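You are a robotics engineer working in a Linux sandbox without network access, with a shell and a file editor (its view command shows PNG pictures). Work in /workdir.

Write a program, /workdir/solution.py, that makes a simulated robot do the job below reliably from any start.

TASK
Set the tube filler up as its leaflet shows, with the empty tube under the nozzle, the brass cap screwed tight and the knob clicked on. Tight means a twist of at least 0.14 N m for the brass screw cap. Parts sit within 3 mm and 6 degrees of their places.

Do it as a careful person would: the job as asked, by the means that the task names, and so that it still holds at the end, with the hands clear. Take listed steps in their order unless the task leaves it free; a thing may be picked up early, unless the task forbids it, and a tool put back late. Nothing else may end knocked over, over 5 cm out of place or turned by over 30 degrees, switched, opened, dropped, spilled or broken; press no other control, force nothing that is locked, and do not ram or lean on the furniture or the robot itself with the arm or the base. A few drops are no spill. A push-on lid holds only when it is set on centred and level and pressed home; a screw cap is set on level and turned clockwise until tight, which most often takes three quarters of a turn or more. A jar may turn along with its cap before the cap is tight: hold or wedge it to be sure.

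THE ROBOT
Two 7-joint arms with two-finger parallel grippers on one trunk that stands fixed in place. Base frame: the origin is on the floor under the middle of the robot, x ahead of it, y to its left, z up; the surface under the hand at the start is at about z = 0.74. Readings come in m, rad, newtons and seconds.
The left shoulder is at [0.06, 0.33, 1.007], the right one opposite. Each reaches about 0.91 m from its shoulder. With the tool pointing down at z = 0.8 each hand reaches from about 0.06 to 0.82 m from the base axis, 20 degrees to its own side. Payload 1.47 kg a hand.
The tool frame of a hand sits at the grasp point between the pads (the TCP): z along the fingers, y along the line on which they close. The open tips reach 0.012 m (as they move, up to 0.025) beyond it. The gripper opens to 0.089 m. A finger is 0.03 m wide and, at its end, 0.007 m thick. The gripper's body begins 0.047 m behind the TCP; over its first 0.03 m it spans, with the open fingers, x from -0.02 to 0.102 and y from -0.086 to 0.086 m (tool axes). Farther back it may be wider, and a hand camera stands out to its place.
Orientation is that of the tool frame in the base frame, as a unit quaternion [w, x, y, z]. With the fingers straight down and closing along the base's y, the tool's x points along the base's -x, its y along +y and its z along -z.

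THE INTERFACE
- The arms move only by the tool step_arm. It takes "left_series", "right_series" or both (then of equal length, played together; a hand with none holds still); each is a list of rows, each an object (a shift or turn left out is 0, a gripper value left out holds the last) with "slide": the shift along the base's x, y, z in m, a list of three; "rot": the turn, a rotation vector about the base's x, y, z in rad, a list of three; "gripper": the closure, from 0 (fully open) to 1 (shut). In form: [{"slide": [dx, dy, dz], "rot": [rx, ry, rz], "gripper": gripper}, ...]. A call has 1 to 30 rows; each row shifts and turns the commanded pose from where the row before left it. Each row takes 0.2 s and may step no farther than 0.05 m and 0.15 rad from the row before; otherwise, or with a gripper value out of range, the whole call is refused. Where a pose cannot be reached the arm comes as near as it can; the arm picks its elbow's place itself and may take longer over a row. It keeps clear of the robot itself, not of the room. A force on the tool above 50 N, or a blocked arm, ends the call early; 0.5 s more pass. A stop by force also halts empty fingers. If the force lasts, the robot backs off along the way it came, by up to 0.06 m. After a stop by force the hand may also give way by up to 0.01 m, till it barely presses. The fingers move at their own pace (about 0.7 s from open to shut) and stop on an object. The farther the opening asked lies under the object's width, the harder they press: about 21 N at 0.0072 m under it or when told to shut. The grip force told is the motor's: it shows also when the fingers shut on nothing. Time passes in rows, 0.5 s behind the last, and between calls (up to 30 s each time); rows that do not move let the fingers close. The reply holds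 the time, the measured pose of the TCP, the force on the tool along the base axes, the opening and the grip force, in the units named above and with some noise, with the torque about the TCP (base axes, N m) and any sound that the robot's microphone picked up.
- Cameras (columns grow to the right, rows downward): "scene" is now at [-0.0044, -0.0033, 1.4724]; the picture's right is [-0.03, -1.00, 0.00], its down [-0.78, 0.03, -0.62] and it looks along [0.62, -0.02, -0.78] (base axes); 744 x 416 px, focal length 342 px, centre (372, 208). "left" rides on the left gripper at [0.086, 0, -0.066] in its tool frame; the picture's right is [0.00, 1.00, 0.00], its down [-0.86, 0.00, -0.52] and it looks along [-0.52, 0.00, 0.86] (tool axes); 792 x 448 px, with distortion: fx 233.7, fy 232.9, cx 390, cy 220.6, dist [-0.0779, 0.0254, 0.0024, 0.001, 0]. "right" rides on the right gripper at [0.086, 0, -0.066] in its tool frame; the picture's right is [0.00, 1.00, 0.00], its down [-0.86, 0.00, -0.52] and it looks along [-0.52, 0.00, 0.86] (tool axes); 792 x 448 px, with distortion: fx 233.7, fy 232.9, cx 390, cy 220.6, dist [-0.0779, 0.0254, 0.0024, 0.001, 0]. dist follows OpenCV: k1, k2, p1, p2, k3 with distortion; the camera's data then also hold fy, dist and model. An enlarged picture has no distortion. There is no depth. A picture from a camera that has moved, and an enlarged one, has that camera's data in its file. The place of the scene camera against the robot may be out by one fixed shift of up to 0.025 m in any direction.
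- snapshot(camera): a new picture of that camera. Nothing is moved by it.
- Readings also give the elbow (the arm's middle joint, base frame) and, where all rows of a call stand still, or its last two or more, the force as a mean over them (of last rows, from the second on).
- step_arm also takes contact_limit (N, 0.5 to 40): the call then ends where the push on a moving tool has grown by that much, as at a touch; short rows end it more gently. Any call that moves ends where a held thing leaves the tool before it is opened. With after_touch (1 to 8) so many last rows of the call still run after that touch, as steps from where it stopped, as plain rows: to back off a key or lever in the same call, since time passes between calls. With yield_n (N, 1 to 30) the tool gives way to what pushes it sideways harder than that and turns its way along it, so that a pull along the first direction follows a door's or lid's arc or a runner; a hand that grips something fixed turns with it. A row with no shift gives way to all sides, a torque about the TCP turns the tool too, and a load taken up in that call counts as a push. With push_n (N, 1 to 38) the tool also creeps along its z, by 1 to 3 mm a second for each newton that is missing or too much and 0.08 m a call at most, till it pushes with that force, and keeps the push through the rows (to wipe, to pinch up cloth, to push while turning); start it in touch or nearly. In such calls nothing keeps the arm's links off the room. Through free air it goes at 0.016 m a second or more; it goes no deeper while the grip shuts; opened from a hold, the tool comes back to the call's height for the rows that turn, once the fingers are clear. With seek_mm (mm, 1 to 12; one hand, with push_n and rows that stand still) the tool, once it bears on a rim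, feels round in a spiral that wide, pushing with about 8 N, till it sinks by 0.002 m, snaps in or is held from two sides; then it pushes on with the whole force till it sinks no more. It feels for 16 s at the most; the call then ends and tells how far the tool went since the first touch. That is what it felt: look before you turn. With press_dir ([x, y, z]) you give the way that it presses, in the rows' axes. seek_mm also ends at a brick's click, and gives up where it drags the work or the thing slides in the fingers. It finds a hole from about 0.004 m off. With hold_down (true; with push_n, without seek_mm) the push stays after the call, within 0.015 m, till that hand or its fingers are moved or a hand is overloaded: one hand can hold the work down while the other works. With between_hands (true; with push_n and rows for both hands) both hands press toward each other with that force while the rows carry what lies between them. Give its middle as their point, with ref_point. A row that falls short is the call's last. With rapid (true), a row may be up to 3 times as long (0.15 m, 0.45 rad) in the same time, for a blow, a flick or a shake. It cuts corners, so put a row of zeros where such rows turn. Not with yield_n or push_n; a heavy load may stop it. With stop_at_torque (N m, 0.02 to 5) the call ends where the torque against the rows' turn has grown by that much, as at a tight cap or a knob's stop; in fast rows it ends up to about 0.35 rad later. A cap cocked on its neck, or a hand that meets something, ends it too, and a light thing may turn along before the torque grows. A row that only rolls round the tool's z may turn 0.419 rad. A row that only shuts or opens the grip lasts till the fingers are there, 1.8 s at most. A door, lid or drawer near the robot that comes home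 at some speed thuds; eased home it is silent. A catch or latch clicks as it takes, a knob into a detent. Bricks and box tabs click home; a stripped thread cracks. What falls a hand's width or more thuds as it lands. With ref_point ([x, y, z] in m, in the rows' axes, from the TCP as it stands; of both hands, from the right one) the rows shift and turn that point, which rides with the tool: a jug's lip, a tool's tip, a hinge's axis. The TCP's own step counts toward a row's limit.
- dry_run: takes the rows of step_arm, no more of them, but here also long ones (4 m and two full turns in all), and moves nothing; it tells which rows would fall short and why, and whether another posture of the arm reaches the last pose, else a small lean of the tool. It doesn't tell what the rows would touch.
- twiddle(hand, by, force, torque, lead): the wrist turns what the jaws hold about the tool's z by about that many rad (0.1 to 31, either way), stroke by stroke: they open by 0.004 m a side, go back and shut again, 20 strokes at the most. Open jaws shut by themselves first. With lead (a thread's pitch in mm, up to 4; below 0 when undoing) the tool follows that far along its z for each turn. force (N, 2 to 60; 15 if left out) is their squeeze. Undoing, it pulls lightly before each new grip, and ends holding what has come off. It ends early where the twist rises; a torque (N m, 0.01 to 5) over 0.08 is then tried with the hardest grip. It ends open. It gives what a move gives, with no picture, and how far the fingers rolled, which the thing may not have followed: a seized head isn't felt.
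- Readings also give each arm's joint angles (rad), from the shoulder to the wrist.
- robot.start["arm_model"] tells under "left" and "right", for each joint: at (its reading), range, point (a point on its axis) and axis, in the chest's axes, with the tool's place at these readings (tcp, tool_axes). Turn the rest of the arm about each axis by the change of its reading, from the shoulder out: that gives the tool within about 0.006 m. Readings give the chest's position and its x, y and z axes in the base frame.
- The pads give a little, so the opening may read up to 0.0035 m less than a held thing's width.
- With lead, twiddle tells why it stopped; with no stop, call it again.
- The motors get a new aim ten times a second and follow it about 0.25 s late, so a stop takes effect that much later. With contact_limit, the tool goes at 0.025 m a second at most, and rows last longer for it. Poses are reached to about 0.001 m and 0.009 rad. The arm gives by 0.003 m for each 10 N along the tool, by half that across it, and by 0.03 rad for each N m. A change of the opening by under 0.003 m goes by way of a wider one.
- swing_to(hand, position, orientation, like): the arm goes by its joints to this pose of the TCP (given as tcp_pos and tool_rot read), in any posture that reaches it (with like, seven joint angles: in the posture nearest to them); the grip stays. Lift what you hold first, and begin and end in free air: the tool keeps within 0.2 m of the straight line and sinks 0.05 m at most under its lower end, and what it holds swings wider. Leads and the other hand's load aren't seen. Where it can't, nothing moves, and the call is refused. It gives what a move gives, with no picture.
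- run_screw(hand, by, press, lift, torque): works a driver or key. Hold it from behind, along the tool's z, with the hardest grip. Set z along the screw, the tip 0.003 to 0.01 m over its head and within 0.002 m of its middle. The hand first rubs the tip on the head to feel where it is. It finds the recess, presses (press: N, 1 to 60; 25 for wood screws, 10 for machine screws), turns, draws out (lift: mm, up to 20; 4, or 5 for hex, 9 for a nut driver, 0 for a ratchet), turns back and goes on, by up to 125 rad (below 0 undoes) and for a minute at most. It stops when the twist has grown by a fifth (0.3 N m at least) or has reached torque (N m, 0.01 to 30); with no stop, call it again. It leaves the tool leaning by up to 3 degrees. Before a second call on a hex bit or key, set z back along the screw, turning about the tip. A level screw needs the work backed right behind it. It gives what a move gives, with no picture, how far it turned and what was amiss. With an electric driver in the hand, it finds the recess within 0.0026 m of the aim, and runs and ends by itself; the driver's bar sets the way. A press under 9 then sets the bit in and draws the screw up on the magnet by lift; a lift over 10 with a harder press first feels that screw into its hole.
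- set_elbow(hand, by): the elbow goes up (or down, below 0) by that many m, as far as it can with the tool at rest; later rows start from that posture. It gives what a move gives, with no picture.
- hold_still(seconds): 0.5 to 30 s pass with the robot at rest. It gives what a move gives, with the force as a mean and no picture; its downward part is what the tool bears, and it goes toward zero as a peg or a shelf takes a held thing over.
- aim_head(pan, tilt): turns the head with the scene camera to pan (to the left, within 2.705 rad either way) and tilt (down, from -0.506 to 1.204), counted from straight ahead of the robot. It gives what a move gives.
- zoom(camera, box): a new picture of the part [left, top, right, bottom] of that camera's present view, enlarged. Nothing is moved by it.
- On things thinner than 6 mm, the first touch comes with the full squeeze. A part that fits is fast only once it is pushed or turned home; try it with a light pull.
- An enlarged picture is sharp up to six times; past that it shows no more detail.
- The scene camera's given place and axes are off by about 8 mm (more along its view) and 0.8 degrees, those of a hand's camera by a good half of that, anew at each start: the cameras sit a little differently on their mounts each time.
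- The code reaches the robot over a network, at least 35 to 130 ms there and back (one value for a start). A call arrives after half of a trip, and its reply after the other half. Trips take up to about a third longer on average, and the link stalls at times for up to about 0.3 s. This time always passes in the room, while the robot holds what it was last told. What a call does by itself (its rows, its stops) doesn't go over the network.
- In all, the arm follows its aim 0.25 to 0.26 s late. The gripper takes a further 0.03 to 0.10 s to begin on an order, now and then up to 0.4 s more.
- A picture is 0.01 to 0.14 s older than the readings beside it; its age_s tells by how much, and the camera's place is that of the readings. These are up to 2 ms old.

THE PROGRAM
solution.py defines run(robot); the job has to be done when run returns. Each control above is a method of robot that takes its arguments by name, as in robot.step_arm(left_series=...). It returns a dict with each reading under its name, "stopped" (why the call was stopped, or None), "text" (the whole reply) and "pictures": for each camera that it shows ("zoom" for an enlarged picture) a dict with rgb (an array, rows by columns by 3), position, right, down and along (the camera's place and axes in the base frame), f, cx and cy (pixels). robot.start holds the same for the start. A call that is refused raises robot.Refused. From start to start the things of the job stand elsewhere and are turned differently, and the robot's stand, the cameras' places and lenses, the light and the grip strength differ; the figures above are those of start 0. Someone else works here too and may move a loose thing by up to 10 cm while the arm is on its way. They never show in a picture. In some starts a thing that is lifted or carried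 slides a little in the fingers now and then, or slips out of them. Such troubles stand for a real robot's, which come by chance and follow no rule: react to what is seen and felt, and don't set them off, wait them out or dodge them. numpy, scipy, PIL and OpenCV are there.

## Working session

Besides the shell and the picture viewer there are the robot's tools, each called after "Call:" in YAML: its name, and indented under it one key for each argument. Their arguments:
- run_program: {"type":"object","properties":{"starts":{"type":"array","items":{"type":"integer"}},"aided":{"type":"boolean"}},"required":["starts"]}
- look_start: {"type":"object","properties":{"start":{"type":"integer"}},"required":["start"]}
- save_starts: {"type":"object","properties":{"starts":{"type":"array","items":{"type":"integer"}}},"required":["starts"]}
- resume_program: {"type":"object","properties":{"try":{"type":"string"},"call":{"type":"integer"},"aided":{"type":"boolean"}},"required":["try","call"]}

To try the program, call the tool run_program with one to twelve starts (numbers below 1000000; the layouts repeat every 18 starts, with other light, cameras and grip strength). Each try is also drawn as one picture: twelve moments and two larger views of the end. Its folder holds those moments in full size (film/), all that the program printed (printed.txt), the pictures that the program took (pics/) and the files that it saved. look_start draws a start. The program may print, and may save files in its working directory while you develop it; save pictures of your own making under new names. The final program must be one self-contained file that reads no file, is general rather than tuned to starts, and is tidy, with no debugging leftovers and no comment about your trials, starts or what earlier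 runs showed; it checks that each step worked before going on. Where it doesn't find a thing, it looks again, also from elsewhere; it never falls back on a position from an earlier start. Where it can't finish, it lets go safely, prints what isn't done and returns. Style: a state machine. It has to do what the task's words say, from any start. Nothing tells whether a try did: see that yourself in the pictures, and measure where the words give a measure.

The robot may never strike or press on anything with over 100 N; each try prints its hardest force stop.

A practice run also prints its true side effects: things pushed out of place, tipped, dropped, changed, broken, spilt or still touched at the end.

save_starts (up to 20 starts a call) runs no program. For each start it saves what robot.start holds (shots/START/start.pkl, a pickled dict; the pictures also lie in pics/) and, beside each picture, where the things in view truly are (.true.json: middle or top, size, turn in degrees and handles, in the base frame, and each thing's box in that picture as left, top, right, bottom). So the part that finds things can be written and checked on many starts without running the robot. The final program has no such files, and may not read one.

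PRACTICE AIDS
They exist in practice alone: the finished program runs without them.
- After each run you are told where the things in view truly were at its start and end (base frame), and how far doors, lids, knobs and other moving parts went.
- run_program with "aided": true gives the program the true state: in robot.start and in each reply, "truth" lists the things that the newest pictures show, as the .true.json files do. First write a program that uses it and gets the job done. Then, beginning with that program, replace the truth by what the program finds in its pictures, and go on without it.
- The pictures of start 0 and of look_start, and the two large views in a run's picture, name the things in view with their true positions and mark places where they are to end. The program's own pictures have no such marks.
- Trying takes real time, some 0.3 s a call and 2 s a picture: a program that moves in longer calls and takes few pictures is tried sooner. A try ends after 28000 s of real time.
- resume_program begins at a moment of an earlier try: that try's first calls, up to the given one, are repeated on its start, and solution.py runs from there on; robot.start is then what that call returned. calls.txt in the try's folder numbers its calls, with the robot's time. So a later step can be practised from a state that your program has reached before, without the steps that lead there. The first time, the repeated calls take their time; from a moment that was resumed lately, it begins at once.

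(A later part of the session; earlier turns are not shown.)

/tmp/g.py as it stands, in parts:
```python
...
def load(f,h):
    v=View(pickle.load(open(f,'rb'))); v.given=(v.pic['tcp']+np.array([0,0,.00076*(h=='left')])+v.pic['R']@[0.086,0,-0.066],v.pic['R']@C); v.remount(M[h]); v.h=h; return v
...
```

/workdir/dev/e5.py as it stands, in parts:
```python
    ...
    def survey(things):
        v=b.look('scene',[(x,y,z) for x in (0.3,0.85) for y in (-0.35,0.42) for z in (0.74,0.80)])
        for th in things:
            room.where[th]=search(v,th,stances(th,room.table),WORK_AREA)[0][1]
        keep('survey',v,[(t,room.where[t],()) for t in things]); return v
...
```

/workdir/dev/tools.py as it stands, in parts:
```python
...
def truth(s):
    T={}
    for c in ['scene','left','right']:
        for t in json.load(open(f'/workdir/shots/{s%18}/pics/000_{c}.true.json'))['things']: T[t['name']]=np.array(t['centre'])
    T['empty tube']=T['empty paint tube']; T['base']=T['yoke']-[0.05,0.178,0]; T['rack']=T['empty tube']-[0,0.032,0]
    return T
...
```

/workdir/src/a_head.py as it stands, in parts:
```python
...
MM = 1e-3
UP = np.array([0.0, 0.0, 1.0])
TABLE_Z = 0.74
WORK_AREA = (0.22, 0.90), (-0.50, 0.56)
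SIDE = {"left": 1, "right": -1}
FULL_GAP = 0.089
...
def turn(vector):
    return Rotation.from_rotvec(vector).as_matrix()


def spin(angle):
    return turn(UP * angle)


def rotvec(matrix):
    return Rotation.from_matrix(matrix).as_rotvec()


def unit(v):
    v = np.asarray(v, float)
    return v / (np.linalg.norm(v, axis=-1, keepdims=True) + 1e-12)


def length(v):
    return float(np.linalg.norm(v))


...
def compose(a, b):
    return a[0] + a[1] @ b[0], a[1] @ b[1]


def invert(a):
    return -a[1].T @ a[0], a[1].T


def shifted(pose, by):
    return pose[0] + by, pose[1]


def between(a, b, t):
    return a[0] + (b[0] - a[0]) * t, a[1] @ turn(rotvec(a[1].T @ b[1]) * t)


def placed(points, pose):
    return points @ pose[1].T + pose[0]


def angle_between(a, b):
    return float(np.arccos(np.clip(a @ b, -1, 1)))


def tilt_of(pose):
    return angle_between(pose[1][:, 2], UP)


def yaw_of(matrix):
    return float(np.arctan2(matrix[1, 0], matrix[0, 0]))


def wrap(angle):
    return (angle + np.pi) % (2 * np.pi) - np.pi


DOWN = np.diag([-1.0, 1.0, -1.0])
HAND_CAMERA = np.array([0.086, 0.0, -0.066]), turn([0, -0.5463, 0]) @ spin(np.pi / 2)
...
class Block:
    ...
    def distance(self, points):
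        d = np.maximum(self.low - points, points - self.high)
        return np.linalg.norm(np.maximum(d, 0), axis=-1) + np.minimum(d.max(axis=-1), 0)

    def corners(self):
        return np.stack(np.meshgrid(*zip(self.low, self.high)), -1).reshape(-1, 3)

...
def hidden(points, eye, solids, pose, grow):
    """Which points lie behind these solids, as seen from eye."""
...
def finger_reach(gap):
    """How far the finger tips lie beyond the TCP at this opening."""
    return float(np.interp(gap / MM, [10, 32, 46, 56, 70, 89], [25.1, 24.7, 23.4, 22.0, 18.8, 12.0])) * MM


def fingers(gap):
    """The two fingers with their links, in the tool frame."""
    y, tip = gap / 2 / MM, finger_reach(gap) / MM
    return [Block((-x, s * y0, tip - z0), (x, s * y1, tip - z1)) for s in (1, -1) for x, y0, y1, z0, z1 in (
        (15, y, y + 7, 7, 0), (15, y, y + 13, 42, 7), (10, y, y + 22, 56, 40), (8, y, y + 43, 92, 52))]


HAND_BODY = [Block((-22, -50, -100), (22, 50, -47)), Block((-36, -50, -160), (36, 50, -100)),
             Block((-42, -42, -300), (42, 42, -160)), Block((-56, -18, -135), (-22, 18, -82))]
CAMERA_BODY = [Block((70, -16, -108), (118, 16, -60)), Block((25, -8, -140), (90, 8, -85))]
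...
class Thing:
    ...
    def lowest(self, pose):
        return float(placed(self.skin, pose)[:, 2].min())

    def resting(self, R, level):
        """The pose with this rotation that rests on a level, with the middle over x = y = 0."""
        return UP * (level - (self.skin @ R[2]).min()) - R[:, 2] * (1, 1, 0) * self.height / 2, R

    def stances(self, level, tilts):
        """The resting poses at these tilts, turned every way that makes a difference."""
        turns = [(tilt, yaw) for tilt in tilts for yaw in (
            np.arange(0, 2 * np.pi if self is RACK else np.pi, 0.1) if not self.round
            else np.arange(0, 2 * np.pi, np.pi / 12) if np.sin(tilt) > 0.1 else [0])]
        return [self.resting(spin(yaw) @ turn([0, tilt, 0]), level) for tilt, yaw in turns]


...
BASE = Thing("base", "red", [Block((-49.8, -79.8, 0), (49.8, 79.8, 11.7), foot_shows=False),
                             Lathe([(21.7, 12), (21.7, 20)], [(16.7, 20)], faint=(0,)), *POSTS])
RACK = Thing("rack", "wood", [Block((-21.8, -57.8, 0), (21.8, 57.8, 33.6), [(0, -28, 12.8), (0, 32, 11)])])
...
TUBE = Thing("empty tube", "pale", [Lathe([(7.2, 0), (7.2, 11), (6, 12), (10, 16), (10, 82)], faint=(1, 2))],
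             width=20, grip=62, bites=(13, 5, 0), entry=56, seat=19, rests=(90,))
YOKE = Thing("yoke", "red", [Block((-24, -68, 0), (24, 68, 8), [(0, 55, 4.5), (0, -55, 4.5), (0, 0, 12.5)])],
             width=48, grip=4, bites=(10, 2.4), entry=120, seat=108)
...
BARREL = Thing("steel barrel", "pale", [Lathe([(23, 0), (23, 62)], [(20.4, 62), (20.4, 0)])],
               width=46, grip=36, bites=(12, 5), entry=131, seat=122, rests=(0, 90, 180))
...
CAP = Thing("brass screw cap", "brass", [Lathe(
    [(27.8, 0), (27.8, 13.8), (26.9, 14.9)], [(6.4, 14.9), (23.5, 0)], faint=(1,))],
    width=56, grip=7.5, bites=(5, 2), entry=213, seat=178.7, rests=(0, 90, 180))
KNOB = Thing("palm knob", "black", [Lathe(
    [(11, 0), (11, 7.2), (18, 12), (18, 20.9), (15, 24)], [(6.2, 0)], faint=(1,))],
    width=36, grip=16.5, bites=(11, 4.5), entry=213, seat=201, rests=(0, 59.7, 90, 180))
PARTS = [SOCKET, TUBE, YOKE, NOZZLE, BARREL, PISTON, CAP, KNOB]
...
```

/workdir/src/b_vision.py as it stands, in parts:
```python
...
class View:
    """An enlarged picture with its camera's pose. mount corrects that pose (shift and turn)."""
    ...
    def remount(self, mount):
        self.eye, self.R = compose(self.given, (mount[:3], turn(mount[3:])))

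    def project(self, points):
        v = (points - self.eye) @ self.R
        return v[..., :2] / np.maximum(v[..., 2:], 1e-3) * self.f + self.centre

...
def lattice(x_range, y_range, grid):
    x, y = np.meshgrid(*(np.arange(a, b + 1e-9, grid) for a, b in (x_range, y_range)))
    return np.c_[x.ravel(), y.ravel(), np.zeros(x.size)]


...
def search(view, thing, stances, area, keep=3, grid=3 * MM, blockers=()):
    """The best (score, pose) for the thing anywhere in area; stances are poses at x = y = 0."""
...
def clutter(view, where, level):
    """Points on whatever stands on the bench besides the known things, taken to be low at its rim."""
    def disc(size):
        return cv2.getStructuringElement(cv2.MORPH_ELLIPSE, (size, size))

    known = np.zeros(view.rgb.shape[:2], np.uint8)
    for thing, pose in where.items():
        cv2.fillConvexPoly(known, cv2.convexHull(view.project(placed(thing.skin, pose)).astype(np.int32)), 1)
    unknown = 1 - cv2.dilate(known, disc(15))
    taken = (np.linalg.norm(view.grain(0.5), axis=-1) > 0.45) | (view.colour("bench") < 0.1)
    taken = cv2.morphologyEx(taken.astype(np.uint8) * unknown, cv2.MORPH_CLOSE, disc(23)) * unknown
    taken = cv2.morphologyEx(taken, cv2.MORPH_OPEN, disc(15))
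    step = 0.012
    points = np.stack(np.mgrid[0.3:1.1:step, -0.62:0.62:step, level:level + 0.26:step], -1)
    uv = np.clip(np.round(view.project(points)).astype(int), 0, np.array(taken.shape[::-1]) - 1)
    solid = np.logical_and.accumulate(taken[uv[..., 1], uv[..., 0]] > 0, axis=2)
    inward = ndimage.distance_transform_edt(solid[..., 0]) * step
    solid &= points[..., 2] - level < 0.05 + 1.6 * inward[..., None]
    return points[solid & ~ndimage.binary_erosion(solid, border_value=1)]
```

View /tmp/m.png

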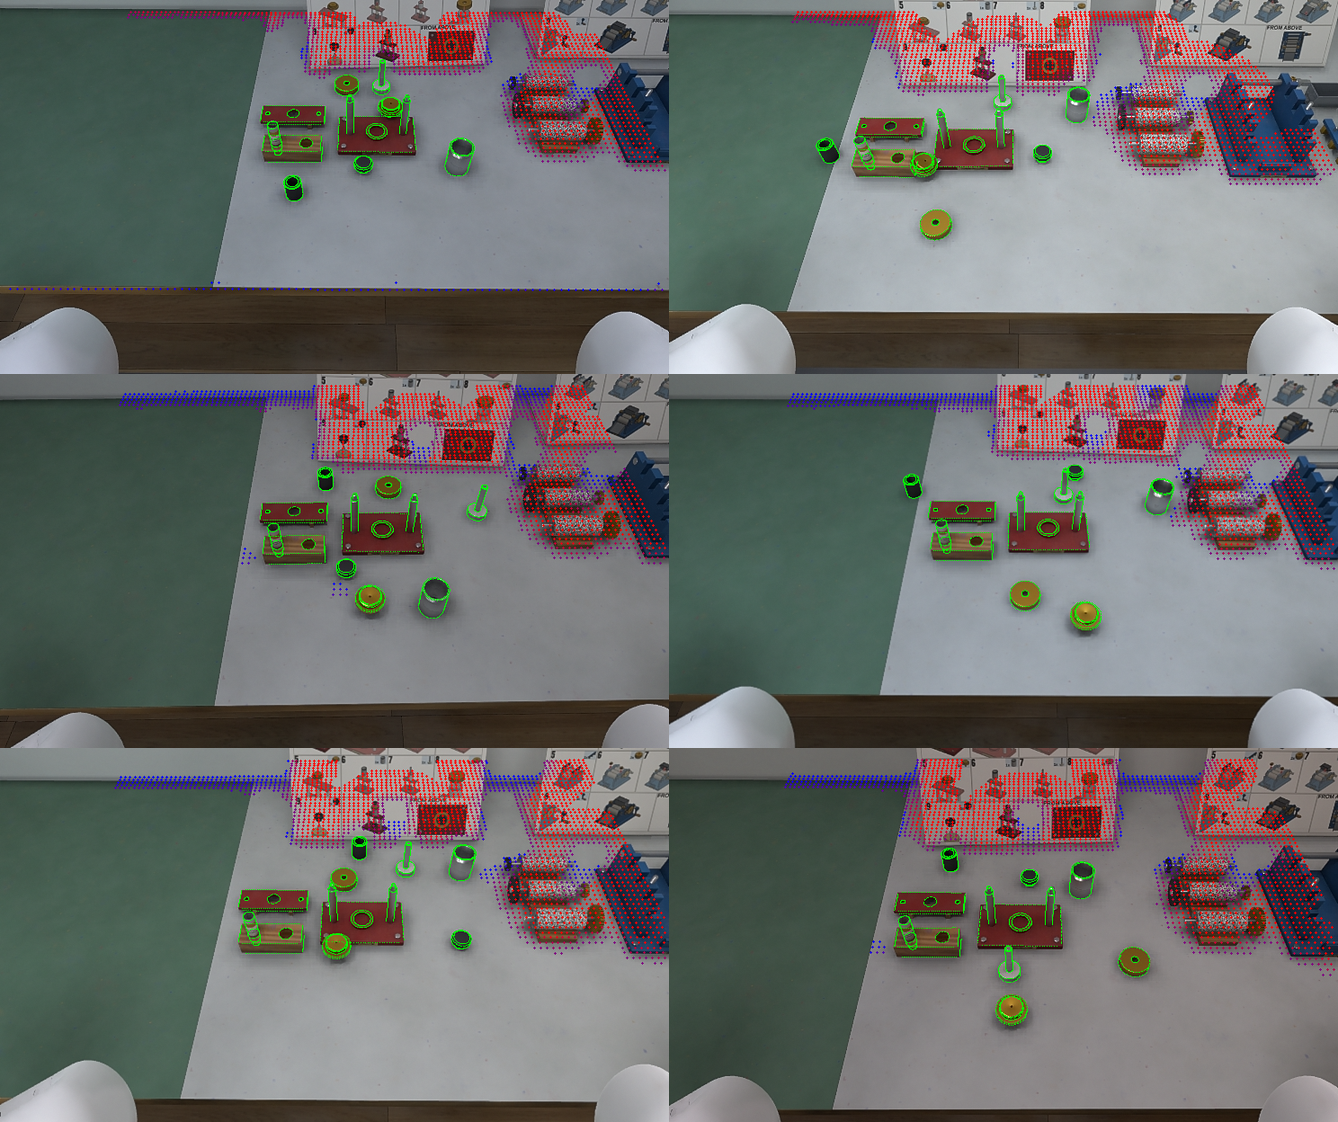

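```bash
cd /workdir; python3 - <<'EOF'
s=open('src/b_vision.py').read()
s=s.replace("    solid &= points[..., 2] - level < 0.05 + 1.6 * inward[..., None]\n","    solid &= solid[..., 2:3] & (points[..., 2] - level < 0.05 + 1.6 * inward[..., None])\n")
open('src/b_vision.py','w').write(s)
EOF
cat > src/c_motion.py <<'EOF'


# ---------------------------------------------------------------- moving

class Trouble(Exception):
    """A step did not go as planned."""


class Kinematics:
    """The joints of one arm, to tell which poses it reaches with its elbow up."""

    def __init__(self, model, chest):
        self.at, self.range = np.array(model["at"]), np.array(model["range"])
        self.points = placed(np.array(model["point"]), chest)
        self.axes = unit(model["axis"]) @ chest[1].T
        axes = Rotation.from_matrix(np.array(model["tool_axes"]).T).as_matrix()
        self.tool = compose(chest, (np.array(model["tcp"]), axes))
        self.shoulder = self.points[0]

    def chain(self, q):
        """The tool's pose, and each joint's place and axis."""
        pose, points, axes = (np.zeros(3), np.eye(3)), [], []
        for point, axis, R in zip(self.points, self.axes, turn(self.axes * (q - self.at)[:, None])):
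            points.append(pose[0] + pose[1] @ point)
            axes.append(pose[1] @ axis)
            pose = compose(pose, (point - R @ point, R))
        return compose(pose, self.tool), np.array(points), np.array(axes)

    def forearm(self, q):
        points = self.chain(q)[1]
        return np.linspace(points[5], points[3], 5)[:4]

    def solve_near(self, pose, q):
        """Joint angles near q for this tool pose, with the elbow not stretched; or None."""
        if length(pose[0] - 0.247 * pose[1][:, 2] - self.shoulder) > 0.74:
            return None
        q, free = q.copy(), [0, 1, 3, 4, 5, 6]
        for _ in range(30):
            (p, R), points, axes = self.chain(q)
            miss = np.r_[pose[0] - p, 0.3 * rotvec(pose[1] @ R.T)]
            if length(miss) < 2e-4:
                return q if q[3] > 0.6 else None
            J = np.c_[np.cross(axes, p - points), 0.3 * axes][free].T
            step = J.T @ np.linalg.solve(J @ J.T + 2e-4 * np.eye(6), miss)
            q[free] += step * min(1, 0.5 / np.abs(step).max())
        return None

    def solve(self, pose):
        """Joint angles for this tool pose, well within their ranges, or None."""
        out = pose[0] - 0.17 * pose[1][:, 2] - self.shoulder
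        q = np.array([self.axes[0, 2] * np.arctan2(out[1], out[0]), 0.3, 0, 1.5, 0, 1.2, 0])
        (_, R), _, axes = self.chain(q)
        x, y, z, w = Rotation.from_matrix(R.T @ pose[1]).as_quat()
        q[6] = np.sign(axes[6] @ R[:, 2]) * wrap(2 * np.arctan2(z, w))
        q = self.solve_near(pose, q)
        if q is None:
            return None
        q[[4, 6]] = wrap(q[[4, 6]])
        inside = np.all((q > self.range[:, 0] + 0.25) & (q < self.range[:, 1] - 0.25))
        return q if inside and q[3] > 0.65 and q[5] > 0.25 else None


def line(a, b):
    """A straight path: it gives the tool's pose for t from 0 to 1."""
    return lambda t: between(a, b, t)


def paces(path, step, turn_step):
    """Into how many even steps a path has to be cut."""
    poses = [path(t) for t in np.linspace(0, 1, 7)]
    return int(np.ceil(1e-9 + 6 * max(max(length(b[0] - a[0]) / step, length(rotvec(b[1] @ a[1].T)) / turn_step)
                                      for a, b in zip(poses, poses[1:]))))


class Body:
    """The robot's arms and cameras, with the latest readings."""

    def __init__(self, robot):
        self.robot = robot
        self.readings = robot.start
        chest = np.array(robot.start["chest position"]), np.array(robot.start["chest axes"]).T
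        self.arms = {hand: Kinematics(robot.start["arm_model"][hand], chest) for hand in SIDE}
        self.lenses = dict(robot.start["pictures"])
        self.mounts = {camera: np.zeros(6) for camera in self.lenses}
        self.carried = {}
        self.heard = ""
        self.settled = False

    def call(self, name, **arguments):
        try:
            reply = getattr(self.robot, name)(**arguments)
        except self.robot.Refused as reason:
            raise Trouble(f"{name} was refused: {reason}") from None
        if "left_tcp_pos" in reply:
            self.readings = reply
            self.heard += str(reply.get("heard", ""))
            self.settled = name == "hold_still"
            for hand, part in list(self.carried.items()):
                if not self.grips(hand, part):
                    del self.carried[hand]
                    raise Trouble(f"the {part.name} slipped out of the {hand} hand")
        return reply

    def rest(self):
        if not self.settled:
            self.call("hold_still", seconds=0.5)

    def pose(self, hand):
        w, x, y, z = self.readings[hand + "_tool_rot"]
        return np.array(self.readings[hand + "_tcp_pos"]), Rotation.from_quat([x, y, z, w]).as_matrix()

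    def gap(self, hand):
        return self.readings[hand + "_finger_gap"]

    def grips(self, hand, part):
        return -4.5 * MM < self.gap(hand) - part.width < 3 * MM

    def joints(self, hand):
        return np.array(self.readings[hand + "_joint angles"])

    def weight(self, hand):
        """What the hand bears, in N."""
        return -self.call("hold_still", seconds=3.0)[hand + "_mean force"][2]

    def rows(self, hand, rows, **options):
        """Plays the rows; returns why they were stopped, or None."""
        for i in range(0, len(rows), 30):
            stopped = self.call("step_arm", **{hand + "_series": rows[i:i + 30]}, **options)["stopped"]
            if stopped:
                return stopped
        return None

    def grip(self, hand, gap):
        self.carried.pop(hand, None)
        self.rows(hand, [{"gripper": float(np.clip(1 - gap / FULL_GAP, 0, 1))}])

    def follow(self, hand, path, step=0.03, **options):
        n = paces(path, step, 0.11)
        t = np.r_[0.3, np.arange(1, n + 1) - 0.15, n] / n if n > 2 else np.arange(1, n + 1) / n
        poses = [self.pose(hand)] + [path(s) for s in t]
        return self.rows(hand, [{"slide": (b[0] - a[0]).tolist(), "rot": rotvec(b[1] @ a[1].T).tolist()}
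                                for a, b in zip(poses, poses[1:])], **options)

    def glide(self, hand, goal, step=0.03, **options):
        return self.follow(hand, line(self.pose(hand), goal), step, **options)

    def feel(self, hand, goal, limit):
        """Goes slowly toward the goal; tells whether a touch of this force came first."""
        return "force" in (self.glide(hand, goal, 0.004, contact_limit=limit) or "")

    def miss(self, hand, goal):
        p, R = self.pose(hand)
        return max(length(goal[0] - p), 0.08 * length(rotvec(goal[1] @ R.T)))

    def move(self, hand, goal, within=4 * MM, step=0.03):
        """Glides through free air to the goal, and makes sure of being there."""
        for _ in range(4):
            if self.miss(hand, goal) < within:
                return
            self.expect_free(hand, self.glide(hand, goal, step))
        if self.miss(hand, goal) > max(within, 2 * MM):
            raise Trouble(f"the {hand} hand does not reach its aim")

    def travel(self, hand, paths):
        for path in paths:
            if self.miss(hand, path(1)) > 2 * MM:
                self.expect_free(hand, self.follow(hand, path))
                if self.miss(hand, path(1)) > 0.03:
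                    raise Trouble(f"the {hand} hand fell short on its way")
                self.move(hand, path(1))

    @staticmethod
    def expect_free(hand, stopped):
        if stopped and "held thing" not in stopped:
            raise Trouble(f"the {hand} hand was {stopped}")

    def swing(self, hand, goal):
        """Goes to the goal by the joints, which brings the arm into its elbow-up posture."""
        x, y, z, w = Rotation.from_matrix(goal[1]).as_quat()
        self.call("swing_to", hand=hand, position=goal[0].tolist(), orientation=[w, x, y, z],
                  like=self.arms[hand].solve(goal).tolist())
        self.move(hand, goal)

    def aim_head(self, pan, tilt):
        self.call("aim_head", pan=pan, tilt=tilt)
        self.rest()
        self.lenses["scene"] = self.call("snapshot", camera="scene")["pictures"]["scene"]

    def camera_pose(self, camera, picture):
        if camera in SIDE:
            return compose(self.pose(camera), HAND_CAMERA)
        axes = np.array([picture[k] for k in ("right", "down", "along")]).T
        return np.array(picture["position"]), Rotation.from_matrix(axes).as_matrix()

    def look(self, camera, points, margin=0.0):
        """An enlarged picture that takes in these points, with a margin round them."""
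        if camera in SIDE:
            self.rest()
        lens = self.lenses[camera]
        size = np.array(lens["rgb"].shape[1::-1])
        points = np.vstack([np.asarray(points) + margin * np.array(d) for d in product((-1, 1), (-1, 1), (0,))])
        uv = View(lens, self.camera_pose(camera, lens), self.mounts[camera]).project(points)
        low, high = np.clip(uv.min(0), 0, size), np.clip(uv.max(0), 0, size)
        half = size * max(((high - low) / size).max(), 1 / 6) / 2
        middle = np.clip((low + high) / 2, half, size - half)
        box = np.round(np.r_[middle - half, middle + half]).astype(int).tolist()
        picture = self.call("zoom", camera=camera, box=box)["pictures"]["zoom"]
        blockers = [(fingers(self.gap(camera)) + HAND_BODY, self.pose(camera))] if camera in SIDE else []
        return View(picture, self.camera_pose(camera, picture), self.mounts[camera], blockers)
EOF
cat > src/d_plan.py <<'EOF'


# ---------------------------------------------------------------- planning

@dataclass
class Grasp:
    """held is the part's pose in the tool frame; opening is the gap between the fingers beforehand."""
    hand: str
    tool: tuple
    held: tuple
    opening: float
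    merit: float
    kind: tuple = ()


def holding(part, yaw, pitch, bite, aside=0.0):
    """The tool's pose in the part's frame; yaw and pitch count from a grip straight from above."""
    R = spin(yaw) @ turn([0, pitch, 0]) @ DOWN
    return UP * part.grip - R @ [aside, 0, finger_reach(part.width) - bite], R


def backed_off(tool):
    return shifted(tool, -tool[1][:, 2] * 0.05 + UP * 0.02)


def lean_cost(lean):
    return 14 * abs(lean) + 8 * lean ** 2


def posture_cost(q):
    return 4 * max(abs(q[6]) - 2.2, 0) + 4 * max(abs(q[4]) - 2.2, 0) + 5 * max(1.0 - q[3], 0) + 8 * max(0.6 - q[5], 0)


class Room:
    """Where the things stand, and how much room that leaves for a hand."""

    def __init__(self, body):
        self.body = body
        self.where = {}
        self.table = TABLE_Z
        self.clutter = np.zeros((0, 3))

    def seat(self, part):
        return shifted(self.where[BASE], UP * part.seat)

    def blockers(self, without=None):
        return [(thing.solids, pose) for thing, pose in self.where.items() if thing is not without]

    def cloud(self, without=None, near=None):
        points = np.vstack([self.clutter] + [placed(thing.skin, pose) for thing, pose in self.where.items()
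                                             if thing is not without])
        return points if near is None else points[np.linalg.norm(points - near, axis=1) < 0.36]

    def above_table(self, tool, gap):
        """How far the finger tips, and the rest of the hand, are from the table."""
        return [min((b.corners() @ tool[1][2]).min() for b in blocks) + tool[0][2] - self.table
                for blocks in (fingers(gap), HAND_BODY + CAMERA_BODY)]

    def clearance(self, cloud, tool, gap, hand=None, joints=None):
        """The least distance of the hand from the cloud, up to 3 cm; -1 where it would meet the table."""
        tips, rest = self.above_table(tool, gap)
        if tips < 1.2 * MM or rest < 8 * MM:
            return -1
        local = (cloud - tool[0]) @ tool[1]
        local = local[np.all((local > (-0.09, -0.12, -0.33)) & (local < (0.15, 0.12, 0.06)), axis=1)]
        least = 0.03
        for block in fingers(gap) + HAND_BODY + CAMERA_BODY:
            least = min(least, block.distance(local[block.inside(local, least)]).min(initial=1))
        for centre in self.body.arms[hand].forearm(joints) if hand else ():
            least = min(least, centre[2] - self.table - 0.07,
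                        np.linalg.norm(cloud - centre, axis=1).min(initial=1) - 0.06)
        return least

    def passage(self, path, gap, cloud, load):
        """The least clearance of the hand and its load (part, held) along a path."""
        least = 0.03
        for t in np.linspace(0, 1, paces(path, 0.02, 0.2) + 1):
            tool = path(t)
            least = min(least, self.clearance(cloud, tool, gap))
            if load:
                pose = compose(tool, load[1])
                least = min(least, load[0].box.distance(placed(cloud, invert(pose))).min(initial=1),
                            load[0].lowest(pose) - self.table)
        return least

    def raised(self, hand, pose, q, level):
        """The pose lifted to a level and drawn back as far as the reach asks, with its joint angles."""
        arm = self.body.arms[hand]
        back = unit((arm.shoulder - pose[0]) * (1, 1, 0))
        for by in np.arange(0, 0.2, 0.015):
            high = shifted(pose, UP * max(level - pose[0][2], 0) + back * by)
            joints = arm.solve_near(high, q)
            if joints is not None:
                return high, joints
        return pose, q

    def way(self, hand, goal, load=None):
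        """Paths that lead straight up, across by the joints, and straight down to the goal."""
        arm, start, gap = self.body.arms[hand], self.body.pose(hand), self.body.gap(hand)
        cloud, q_goal = self.cloud(), arm.solve(goal)
        if q_goal is None:
            raise Trouble(f"the aim is out of the {hand} hand's reach")
        at_ends = min(self.passage(line(end, end), gap, cloud, load) for end in (start, goal))
        best = -1, None
        for level in np.arange(max(start[0][2], goal[0][2]), 1.22, 0.03):
            up, q_up = self.raised(hand, start, self.body.joints(hand), level)
            down, q_down = self.raised(hand, goal, q_goal, level)
            paths = [line(start, up), lambda t, a=q_up, b=q_down: arm.chain(a + (b - a) * t)[0], line(down, goal)]
            rise, cross, sink = (self.passage(path, gap, cloud, load) for path in paths)
            room = min(cross, min(rise, sink) + max(0.015, 0.025 - at_ends))
            if room > best[0] + 2 * MM:
                best = room, paths
            if room > 0.022:
                break
        if best[0] < 0.012:
            raise Trouble(f"there is no clear way for the {hand} hand")
        return best[1]

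    def vantage(self, hand, target, distance, yaw, lean=0.0):
        """A tool pose whose camera faces the target, leaning outward as far as the reach asks; or None."""
        arm, cloud = self.body.arms[hand], self.cloud()
        outward = np.cross(unit((target - arm.shoulder) * (1, 1, 0)), UP)
        for farther, more in product((0, 0.03, 0.06, 0.1, 0.15), (0, 0.15, 0.3, 0.45, 0.6)):
            R = turn(outward * (lean + more)) @ spin(yaw) @ DOWN
            tool = target - R @ (HAND_CAMERA[1][:, 2] * (distance + farther) + HAND_CAMERA[0]), R
            q = arm.solve(tool)
            if q is not None and self.clearance(cloud, tool, FULL_GAP, hand, q) > 0.02:
                return tool
        return None

    def outlooks(self, points, distance, without=None):
        """(hand, tool pose) for looking at these points, the nearest and least hidden views first."""
        target, found = points.mean(0), []
        for hand, yaw in product(SIDE, np.arange(0, 2 * np.pi, np.pi / 4)):
            tool = self.vantage(hand, target, distance, yaw)
            if tool is not None:
                eye = compose(tool, HAND_CAMERA)[0]
                behind = np.any([hidden(points, eye, *blocker, 0) for blocker in self.blockers(without)], axis=0)
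                cost = behind.mean() + 3 * length(eye - target) + 0.2 * length(tool[0] - self.body.arms[hand].shoulder)
                found.append((cost, hand, tool))
        return [f[1:] for f in sorted(found, key=lambda f: f[0])]

    def approach(self, hand, part, relative, cloud):
        """The grasp at this tool pose in the part's frame, if the hand gets there."""
        arm, tool = self.body.arms[hand], compose(self.where[part], relative)
        over = backed_off(tool)
        if self.above_table(tool, part.width)[0] < 1.2 * MM:
            return None
        options = [(min(self.clearance(cloud, between(tool, over, t), part.width + spare) for t in (0, 0.3, 0.6, 1)),
                    spare) for spare in (0.018, 0.009)]
        room, spare = max(options, key=lambda o: min(o[0], 0.012) + 0.25 * o[1])
        q = arm.solve(tool) if room > 1.5 * MM else None
        high = None if q is None else arm.solve(over)
        if high is None or np.abs(high - q).max() > 0.9 or self.clearance(cloud, tool, part.width, hand, q) < MM:
            return None
        merit = ((min(room, 0.012) + 0.25 * spare) / MM - lean_cost(angle_between(tool[1][:, 2], -UP))
                 - posture_cost(q) - posture_cost(high) - 0.5 * abs(abs(q[6]) - 1.4)
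                 - 3 * length(tool[0] - arm.shoulder))
        return Grasp(hand, tool, invert(relative), part.width + spare, merit)

    def grasps(self, part, lean):
        """The grasps of the part where it is that lean by so much (above 0: the camera is on the high side)."""
        pose = self.where[part]
        cloud, up, tilt = self.cloud(part, pose[0]), pose[1][2], tilt_of(pose)
        first = np.arctan2(up[1], up[0]) if np.sin(tilt) > 0.02 else -yaw_of(pose[1])
        for yaw in first + np.arange(0, 2 * np.pi, np.pi / 12) if part.round else (np.pi / 2, -np.pi / 2):
            if part.round and abs(np.sin(yaw - first) * np.sin(tilt)) > 0.55:
                continue
            pitch = wrap(np.arctan2(np.sin(tilt) * np.cos(yaw - first), np.cos(tilt)) + lean)
            asides = (0, 8 * MM, -8 * MM) if abs(np.sin(pitch)) + abs(lean) > 0.1 else (0,)
            for hand in SIDE:
                if self.body.arms[hand].solve(compose(pose, holding(part, yaw, pitch, 0))) is None:
                    continue
                for bite, aside in product(part.bites, asides):
                    relative = holding(part, yaw, pitch, bite, aside)
                    palm = HAND_BODY[0].distance(placed(part.skin, invert(relative))).min()
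                    grasp = self.approach(hand, part, relative, cloud) if palm > 4 * MM else None
                    if grasp:
                        grasp.merit += 0.9 * bite / MM - 0.15 * abs(aside) / MM
                        grasp.kind = hand, round(pitch, 2), bite, aside, 0 if part.round else yaw
                        yield grasp

    def placing(self, hand, part, held, goal, drop, any_turn):
        """The best (merit, pose of the part) for lowering it by drop onto the goal; or None."""
        arm, cloud = self.body.arms[hand], self.cloud(part, goal[0])
        across = compose(goal, invert(held))[1][:, 1]
        square = yaw_of(self.where[BASE][1]) - np.arctan2(across[1], across[0]) if any_turn else 0
        middle, best = part.middle(goal), None
        for angle in square + np.arange(0, 2 * np.pi, np.pi / 12 if any_turn else np.pi):
            pose = middle + spin(angle) @ (goal[0] - middle), spin(angle) @ goal[1]
            tool = compose(pose, invert(held))
            room = min(self.clearance(cloud, tool, part.width) + 0.5 * MM,
                       self.clearance(cloud, tool, part.width + 0.012))
            q = arm.solve(tool) if room > 1.2 * MM else None
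            high = None if q is None else arm.solve(shifted(tool, UP * drop))
            if high is None or np.abs(high - q).max() > 0.9:
                continue
            room = min(room, self.clearance(cloud, shifted(tool, UP * drop / 2), part.width + 0.012),
                       self.clearance(cloud, backed_off(tool), part.width + 0.012, hand, q))
            merit = (min(room, 0.008) / MM - lean_cost(angle_between(tool[1][:, 2], -UP)) - posture_cost(q)
                     - posture_cost(high) - 0.4 * abs(q[6] - self.body.joints(hand)[6]))
            if room > 1.2 * MM and (best is None or merit > best[0]):
                best = merit, pose
        return best

    def fitting(self, hand, part, held):
        """The best (merit, pose of the part) for fitting it as it is held; or None."""
        if angle_between(held[1][:, 2], -UP) > 1.3:
            return None
        return self.placing(hand, part, held, self.seat(part), part.entry - part.seat + 0.016, part.round)

    def staging(self, hand, part, held, tilts):
        """The best (merit, pose of the part) for resting it on a free spot, at the least of these tilts; or None."""
        spots = lattice((0.38, 0.58), (-0.3, 0.45), 0.04)
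        cloud = self.cloud(part)[::3, :2]
        free = np.array([np.linalg.norm(cloud - spot[:2], axis=1).min() for spot in spots])
        appeal = np.minimum(free, 0.14) - 0.3 * np.linalg.norm(spots - (0.46, 0.12 * SIDE[hand], 0), axis=1)
        hinge = unit(held[1][1] * (1, 1, 0))
        for tilt in tilts:
            found = []
            for i, sign in product(np.argsort(-appeal)[:9:4], (1, -1) if np.sin(tilt) > 0.1 else (1,)):
                goal = shifted(part.resting(turn(hinge * sign * tilt), self.table), spots[i])
                tool = compose(goal, invert(held))
                if free[i] > part.radius + 0.04 and tool[1][2, 2] < -0.15:
                    found.append(self.placing(hand, part, held, goal, 0.03, True))
            if any(found):
                merit, pose = max(filter(None, found), key=lambda f: f[0])
                return merit - 40 * tilt, pose
        return None

    def plan(self, part, failed):
        """The best grasp for fitting the part, else for resting it more upright or more in the open; or None."""
        tilts = [t for t in part.rests if t < tilt_of(self.where[part]) + 0.9]
        leans = sorted(np.r_[-0.55, np.arange(-0.45, 1.4, 0.15)].round(2), key=abs)
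        offers = {}
        for onward in (lambda g: self.fitting(g.hand, part, g.held), lambda g: self.staging(g.hand, part, g.held, tilts)):
            best, outcomes = (-np.inf, None), {}
            for lean in leans:
                ceiling = 8 - lean_cost(lean) * (tilt_of(self.where[part]) < 0.1 and len(offers) < len(leans))
                if best[0] > 14 + 0.9 * part.bites[0] / MM - lean_cost(lean) + ceiling:
                    break
                if lean not in offers:
                    offers[lean] = list(self.grasps(part, lean))
                for grasp in sorted(offers[lean], key=lambda g: -g.merit):
                    merit = grasp.merit - 6 * sum(max(1 - length(rotvec(grasp.tool[1].T @ R)), 0) for R in failed)
                    if merit + 8 > best[0]:
                        if grasp.kind not in outcomes:
                            outcomes[grasp.kind] = onward(grasp)
                        if outcomes[grasp.kind] and merit + outcomes[grasp.kind][0] > best[0]:
                            best = merit + outcomes[grasp.kind][0], grasp
            if best[1]:
                return best[1]
        return None

    def cap_grasps(self):
        """The best pair of grasps: a level one to hold the barrel, and one from above to turn the cap."""
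        pairs = []
        for holder, turner in (("left", "right"), ("right", "left")):
            yaws = np.arange(0, 2 * np.pi, np.pi / 12)
            near = self.cloud(BARREL, self.where[BARREL][0])
            holds = [self.approach(holder, BARREL, holding(BARREL, yaw, pitch, 15 * MM, -6 * MM), near)
                     for yaw, pitch in product(yaws, (-np.pi / 2, 0.1 - np.pi / 2))]
            holds = [g for g in holds if g and g.tool[1][1, 2] * SIDE[holder] < -0.3]
            near = self.cloud(CAP, self.where[CAP][0])
            turns = [self.approach(turner, CAP, holding(CAP, yaw, 0, CAP.bites[0]), near) for yaw in yaws]
            if holds and any(turns):
                pairs.append([max(filter(None, grasps), key=lambda g: g.merit) for grasps in (holds, turns)])
        return max(pairs, key=lambda pair: pair[0].merit + pair[1].merit, default=None)
EOF
cat > /tmp/t3.py <<'EOF'
from dev.tools import *
def mkroom(s):
    st=pickle.load(open(f'shots/{s}/start.pkl','rb'))
    class R: start=st
    b=Body(R); room=Room(b); T=truth(s); I=np.eye(3)
    room.where[BASE]=(T['base']*[1,1,0]+UP*.74,I); room.where[RACK]=(T['rack']*[1,1,0]+UP*.74,I)
    for p in PARTS: room.where[p]=(T[p.name]*[1,1,0]+UP*(.74+.012*(p is YOKE)+.004*(p is TUBE)),I)
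    return b,room
if __name__=='__main__':
  for s in map(int,sys.argv[1:]):
    b,room=mkroom(s)
    try:
        d=pickle.load(open(f'runs/007_start{s}/survey.pkl','rb'))[0]; v=View(d,d['pose'],np.zeros(6))
        pb=search(v,BASE,BASE.stances(.74,[0]),WORK_AREA)[0][1]; m=np.zeros(6); m[:3]=(room.where[BASE][0]-pb[0])@v.R; v.remount(m)
        room.clutter=clutter(v,room.where,.74)
    except FileNotFoundError: pass
    print('layout',s)
    for p in PARTS:
        t0=time.time()
        if p is KNOB:
            c=room.cap_grasps(); print('   cap',c and [(g.hand,round(g.merit,1),np.round(g.tool[1][:,2],2)) for g in c],round(time.time()-t0,1)); t0=time.time()
        g=room.plan(p,[])
        if g:
            f=room.fitting(g.hand,p,g.held)
            print('  ',p.name[-6:],np.round(room.where[p][0][:2],2),g.hand,'m %.1f'%g.merit,'pitch %.2f bite %.0f aside %.0f'%(g.kind[1],g.kind[2]*1e3,g.kind[3]*1e3),'spare %.0f'%((g.opening-p.width)*1e3),'fit',f and round(f[0],1),'t %.1f'%(time.time()-t0))
        else: print('  ',p.name,'NONE',time.time()-t0)
        room.where[p]=room.seat(p)
EOF
python3 /tmp/t3.py 1 3 11
```

```text
layout 1
   socket [0.49 0.11] left m 24.8 pitch 0.00 bite 11 aside 0 spare 18 fit 7.6 t 2.0
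   y tube [0.59 0.15] left m 26.4 pitch 0.00 bite 13 aside 0 spare 18 fit 7.4 t 1.8
   yoke [0.68 0.13] left m 23.3 pitch 0.00 bite 10 aside 0 spare 18 fit 6.9 t 0.1
   nozzle [ 0.7  -0.08] right m 17.8 pitch 0.00 bite 10 aside 0 spare 18 fit 2.0 t 14.3
   barrel [ 0.56 -0.21] right m 25.6 pitch 0.00 bite 12 aside 0 spare 18 fit 7.9 t 0.9
   piston [ 0.79 -0.06] right m 12.9 pitch 0.30 bite 5 aside 0 spare 18 fit 2.5 t 6.7
   ew cap [0.79 0.02] left m 5.9 pitch 0.45 bite 2 aside -8 spare 18 fit -3.0 t 1.1
   cap [('left', np.float64(-28.8), array([-0.26, -0.96, -0.1 ])), ('right', np.float64(14.6), array([ 0.,  0., -1.]))] 2.5
   m knob [ 0.55 -0.02] right m 20.6 pitch -0.15 bite 11 aside -8 spare 18 fit 5.6 t 14.0
layout 3
   socket [0.57 0.39] left m 24.7 pitch 0.00 bite 11 aside 0 spare 18 fit 7.7 t 1.3
   y tube [0.54 0.3 ] left m 26.6 pitch 0.00 bite 13 aside 0 spare 18 fit 7.7 t 1.1
   yoke [0.63 0.28] left m 23.6 pitch 0.00 bite 10 aside 0 spare 18 fit 7.7 t 0.1
   nozzle [0.53 0.2 ] left m 15.3 pitch 0.00 bite 10 aside 0 spare 18 fit 2.2 t 21.4
   barrel [ 0.69 -0.12] right m 25.2 pitch 0.00 bite 12 aside 0 spare 18 fit 7.6 t 0.8
   piston [0.72 0.05] left m 23.4 pitch 0.15 bite 13 aside 0 spare 18 fit -0.8 t 9.6
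   ew cap [0.41 0.16] left m 18.3 pitch 0.00 bite 5 aside 0 spare 18 fit 5.2 t 1.6
   cap [('right', np.float64(-29.0), array([ 0.26,  0.96, -0.1 ])), ('left', np.float64(14.8), array([ 0.,  0., -1.]))] 2.6
   m knob [ 0.57 -0.04] left m 24.4 pitch 0.00 bite 11 aside 0 spare 18 fit 7.7 t 1.8
layout 11
   socket [0.73 0.  ] left m 17.8 pitch 0.15 bite 11 aside 0 spare 9 fit 5.4 t 3.4
   y tube [0.49 0.2 ] left m 26.7 pitch 0.00 bite 13 aside 0 spare 18 fit 7.8 t 1.6
   yoke [0.58 0.18] left m 23.7 pitch 0.00 bite 10 aside 0 spare 18 fit 7.4 t 0.1
   nozzle [0.46 0.05] right m 18.9 pitch 0.00 bite 10 aside 0 spare 18 fit 1.9 t 27.9
   barrel [ 0.68 -0.21] right m 25.3 pitch 0.00 bite 12 aside 0 spare 18 fit 7.8 t 0.7
   piston [ 0.68 -0.1 ] right m 26.1 pitch 0.00 bite 13 aside 0 spare 18 fit 3.7 t 1.0
   ew cap [0.65 0.04] left m 18.8 pitch 0.00 bite 5 aside 0 spare 18 fit 5.3 t 2.0
   cap [('right', np.float64(-28.6), array([-0.5 ,  0.86, -0.1 ])), ('left', np.float64(14.8), array([ 0.,  0., -1.]))] 2.4
   m knob [ 0.49 -0.19] right m 24.3 pitch 0.00 bite 11 aside 0 spare 18 fit 7.8 t 1.5
```

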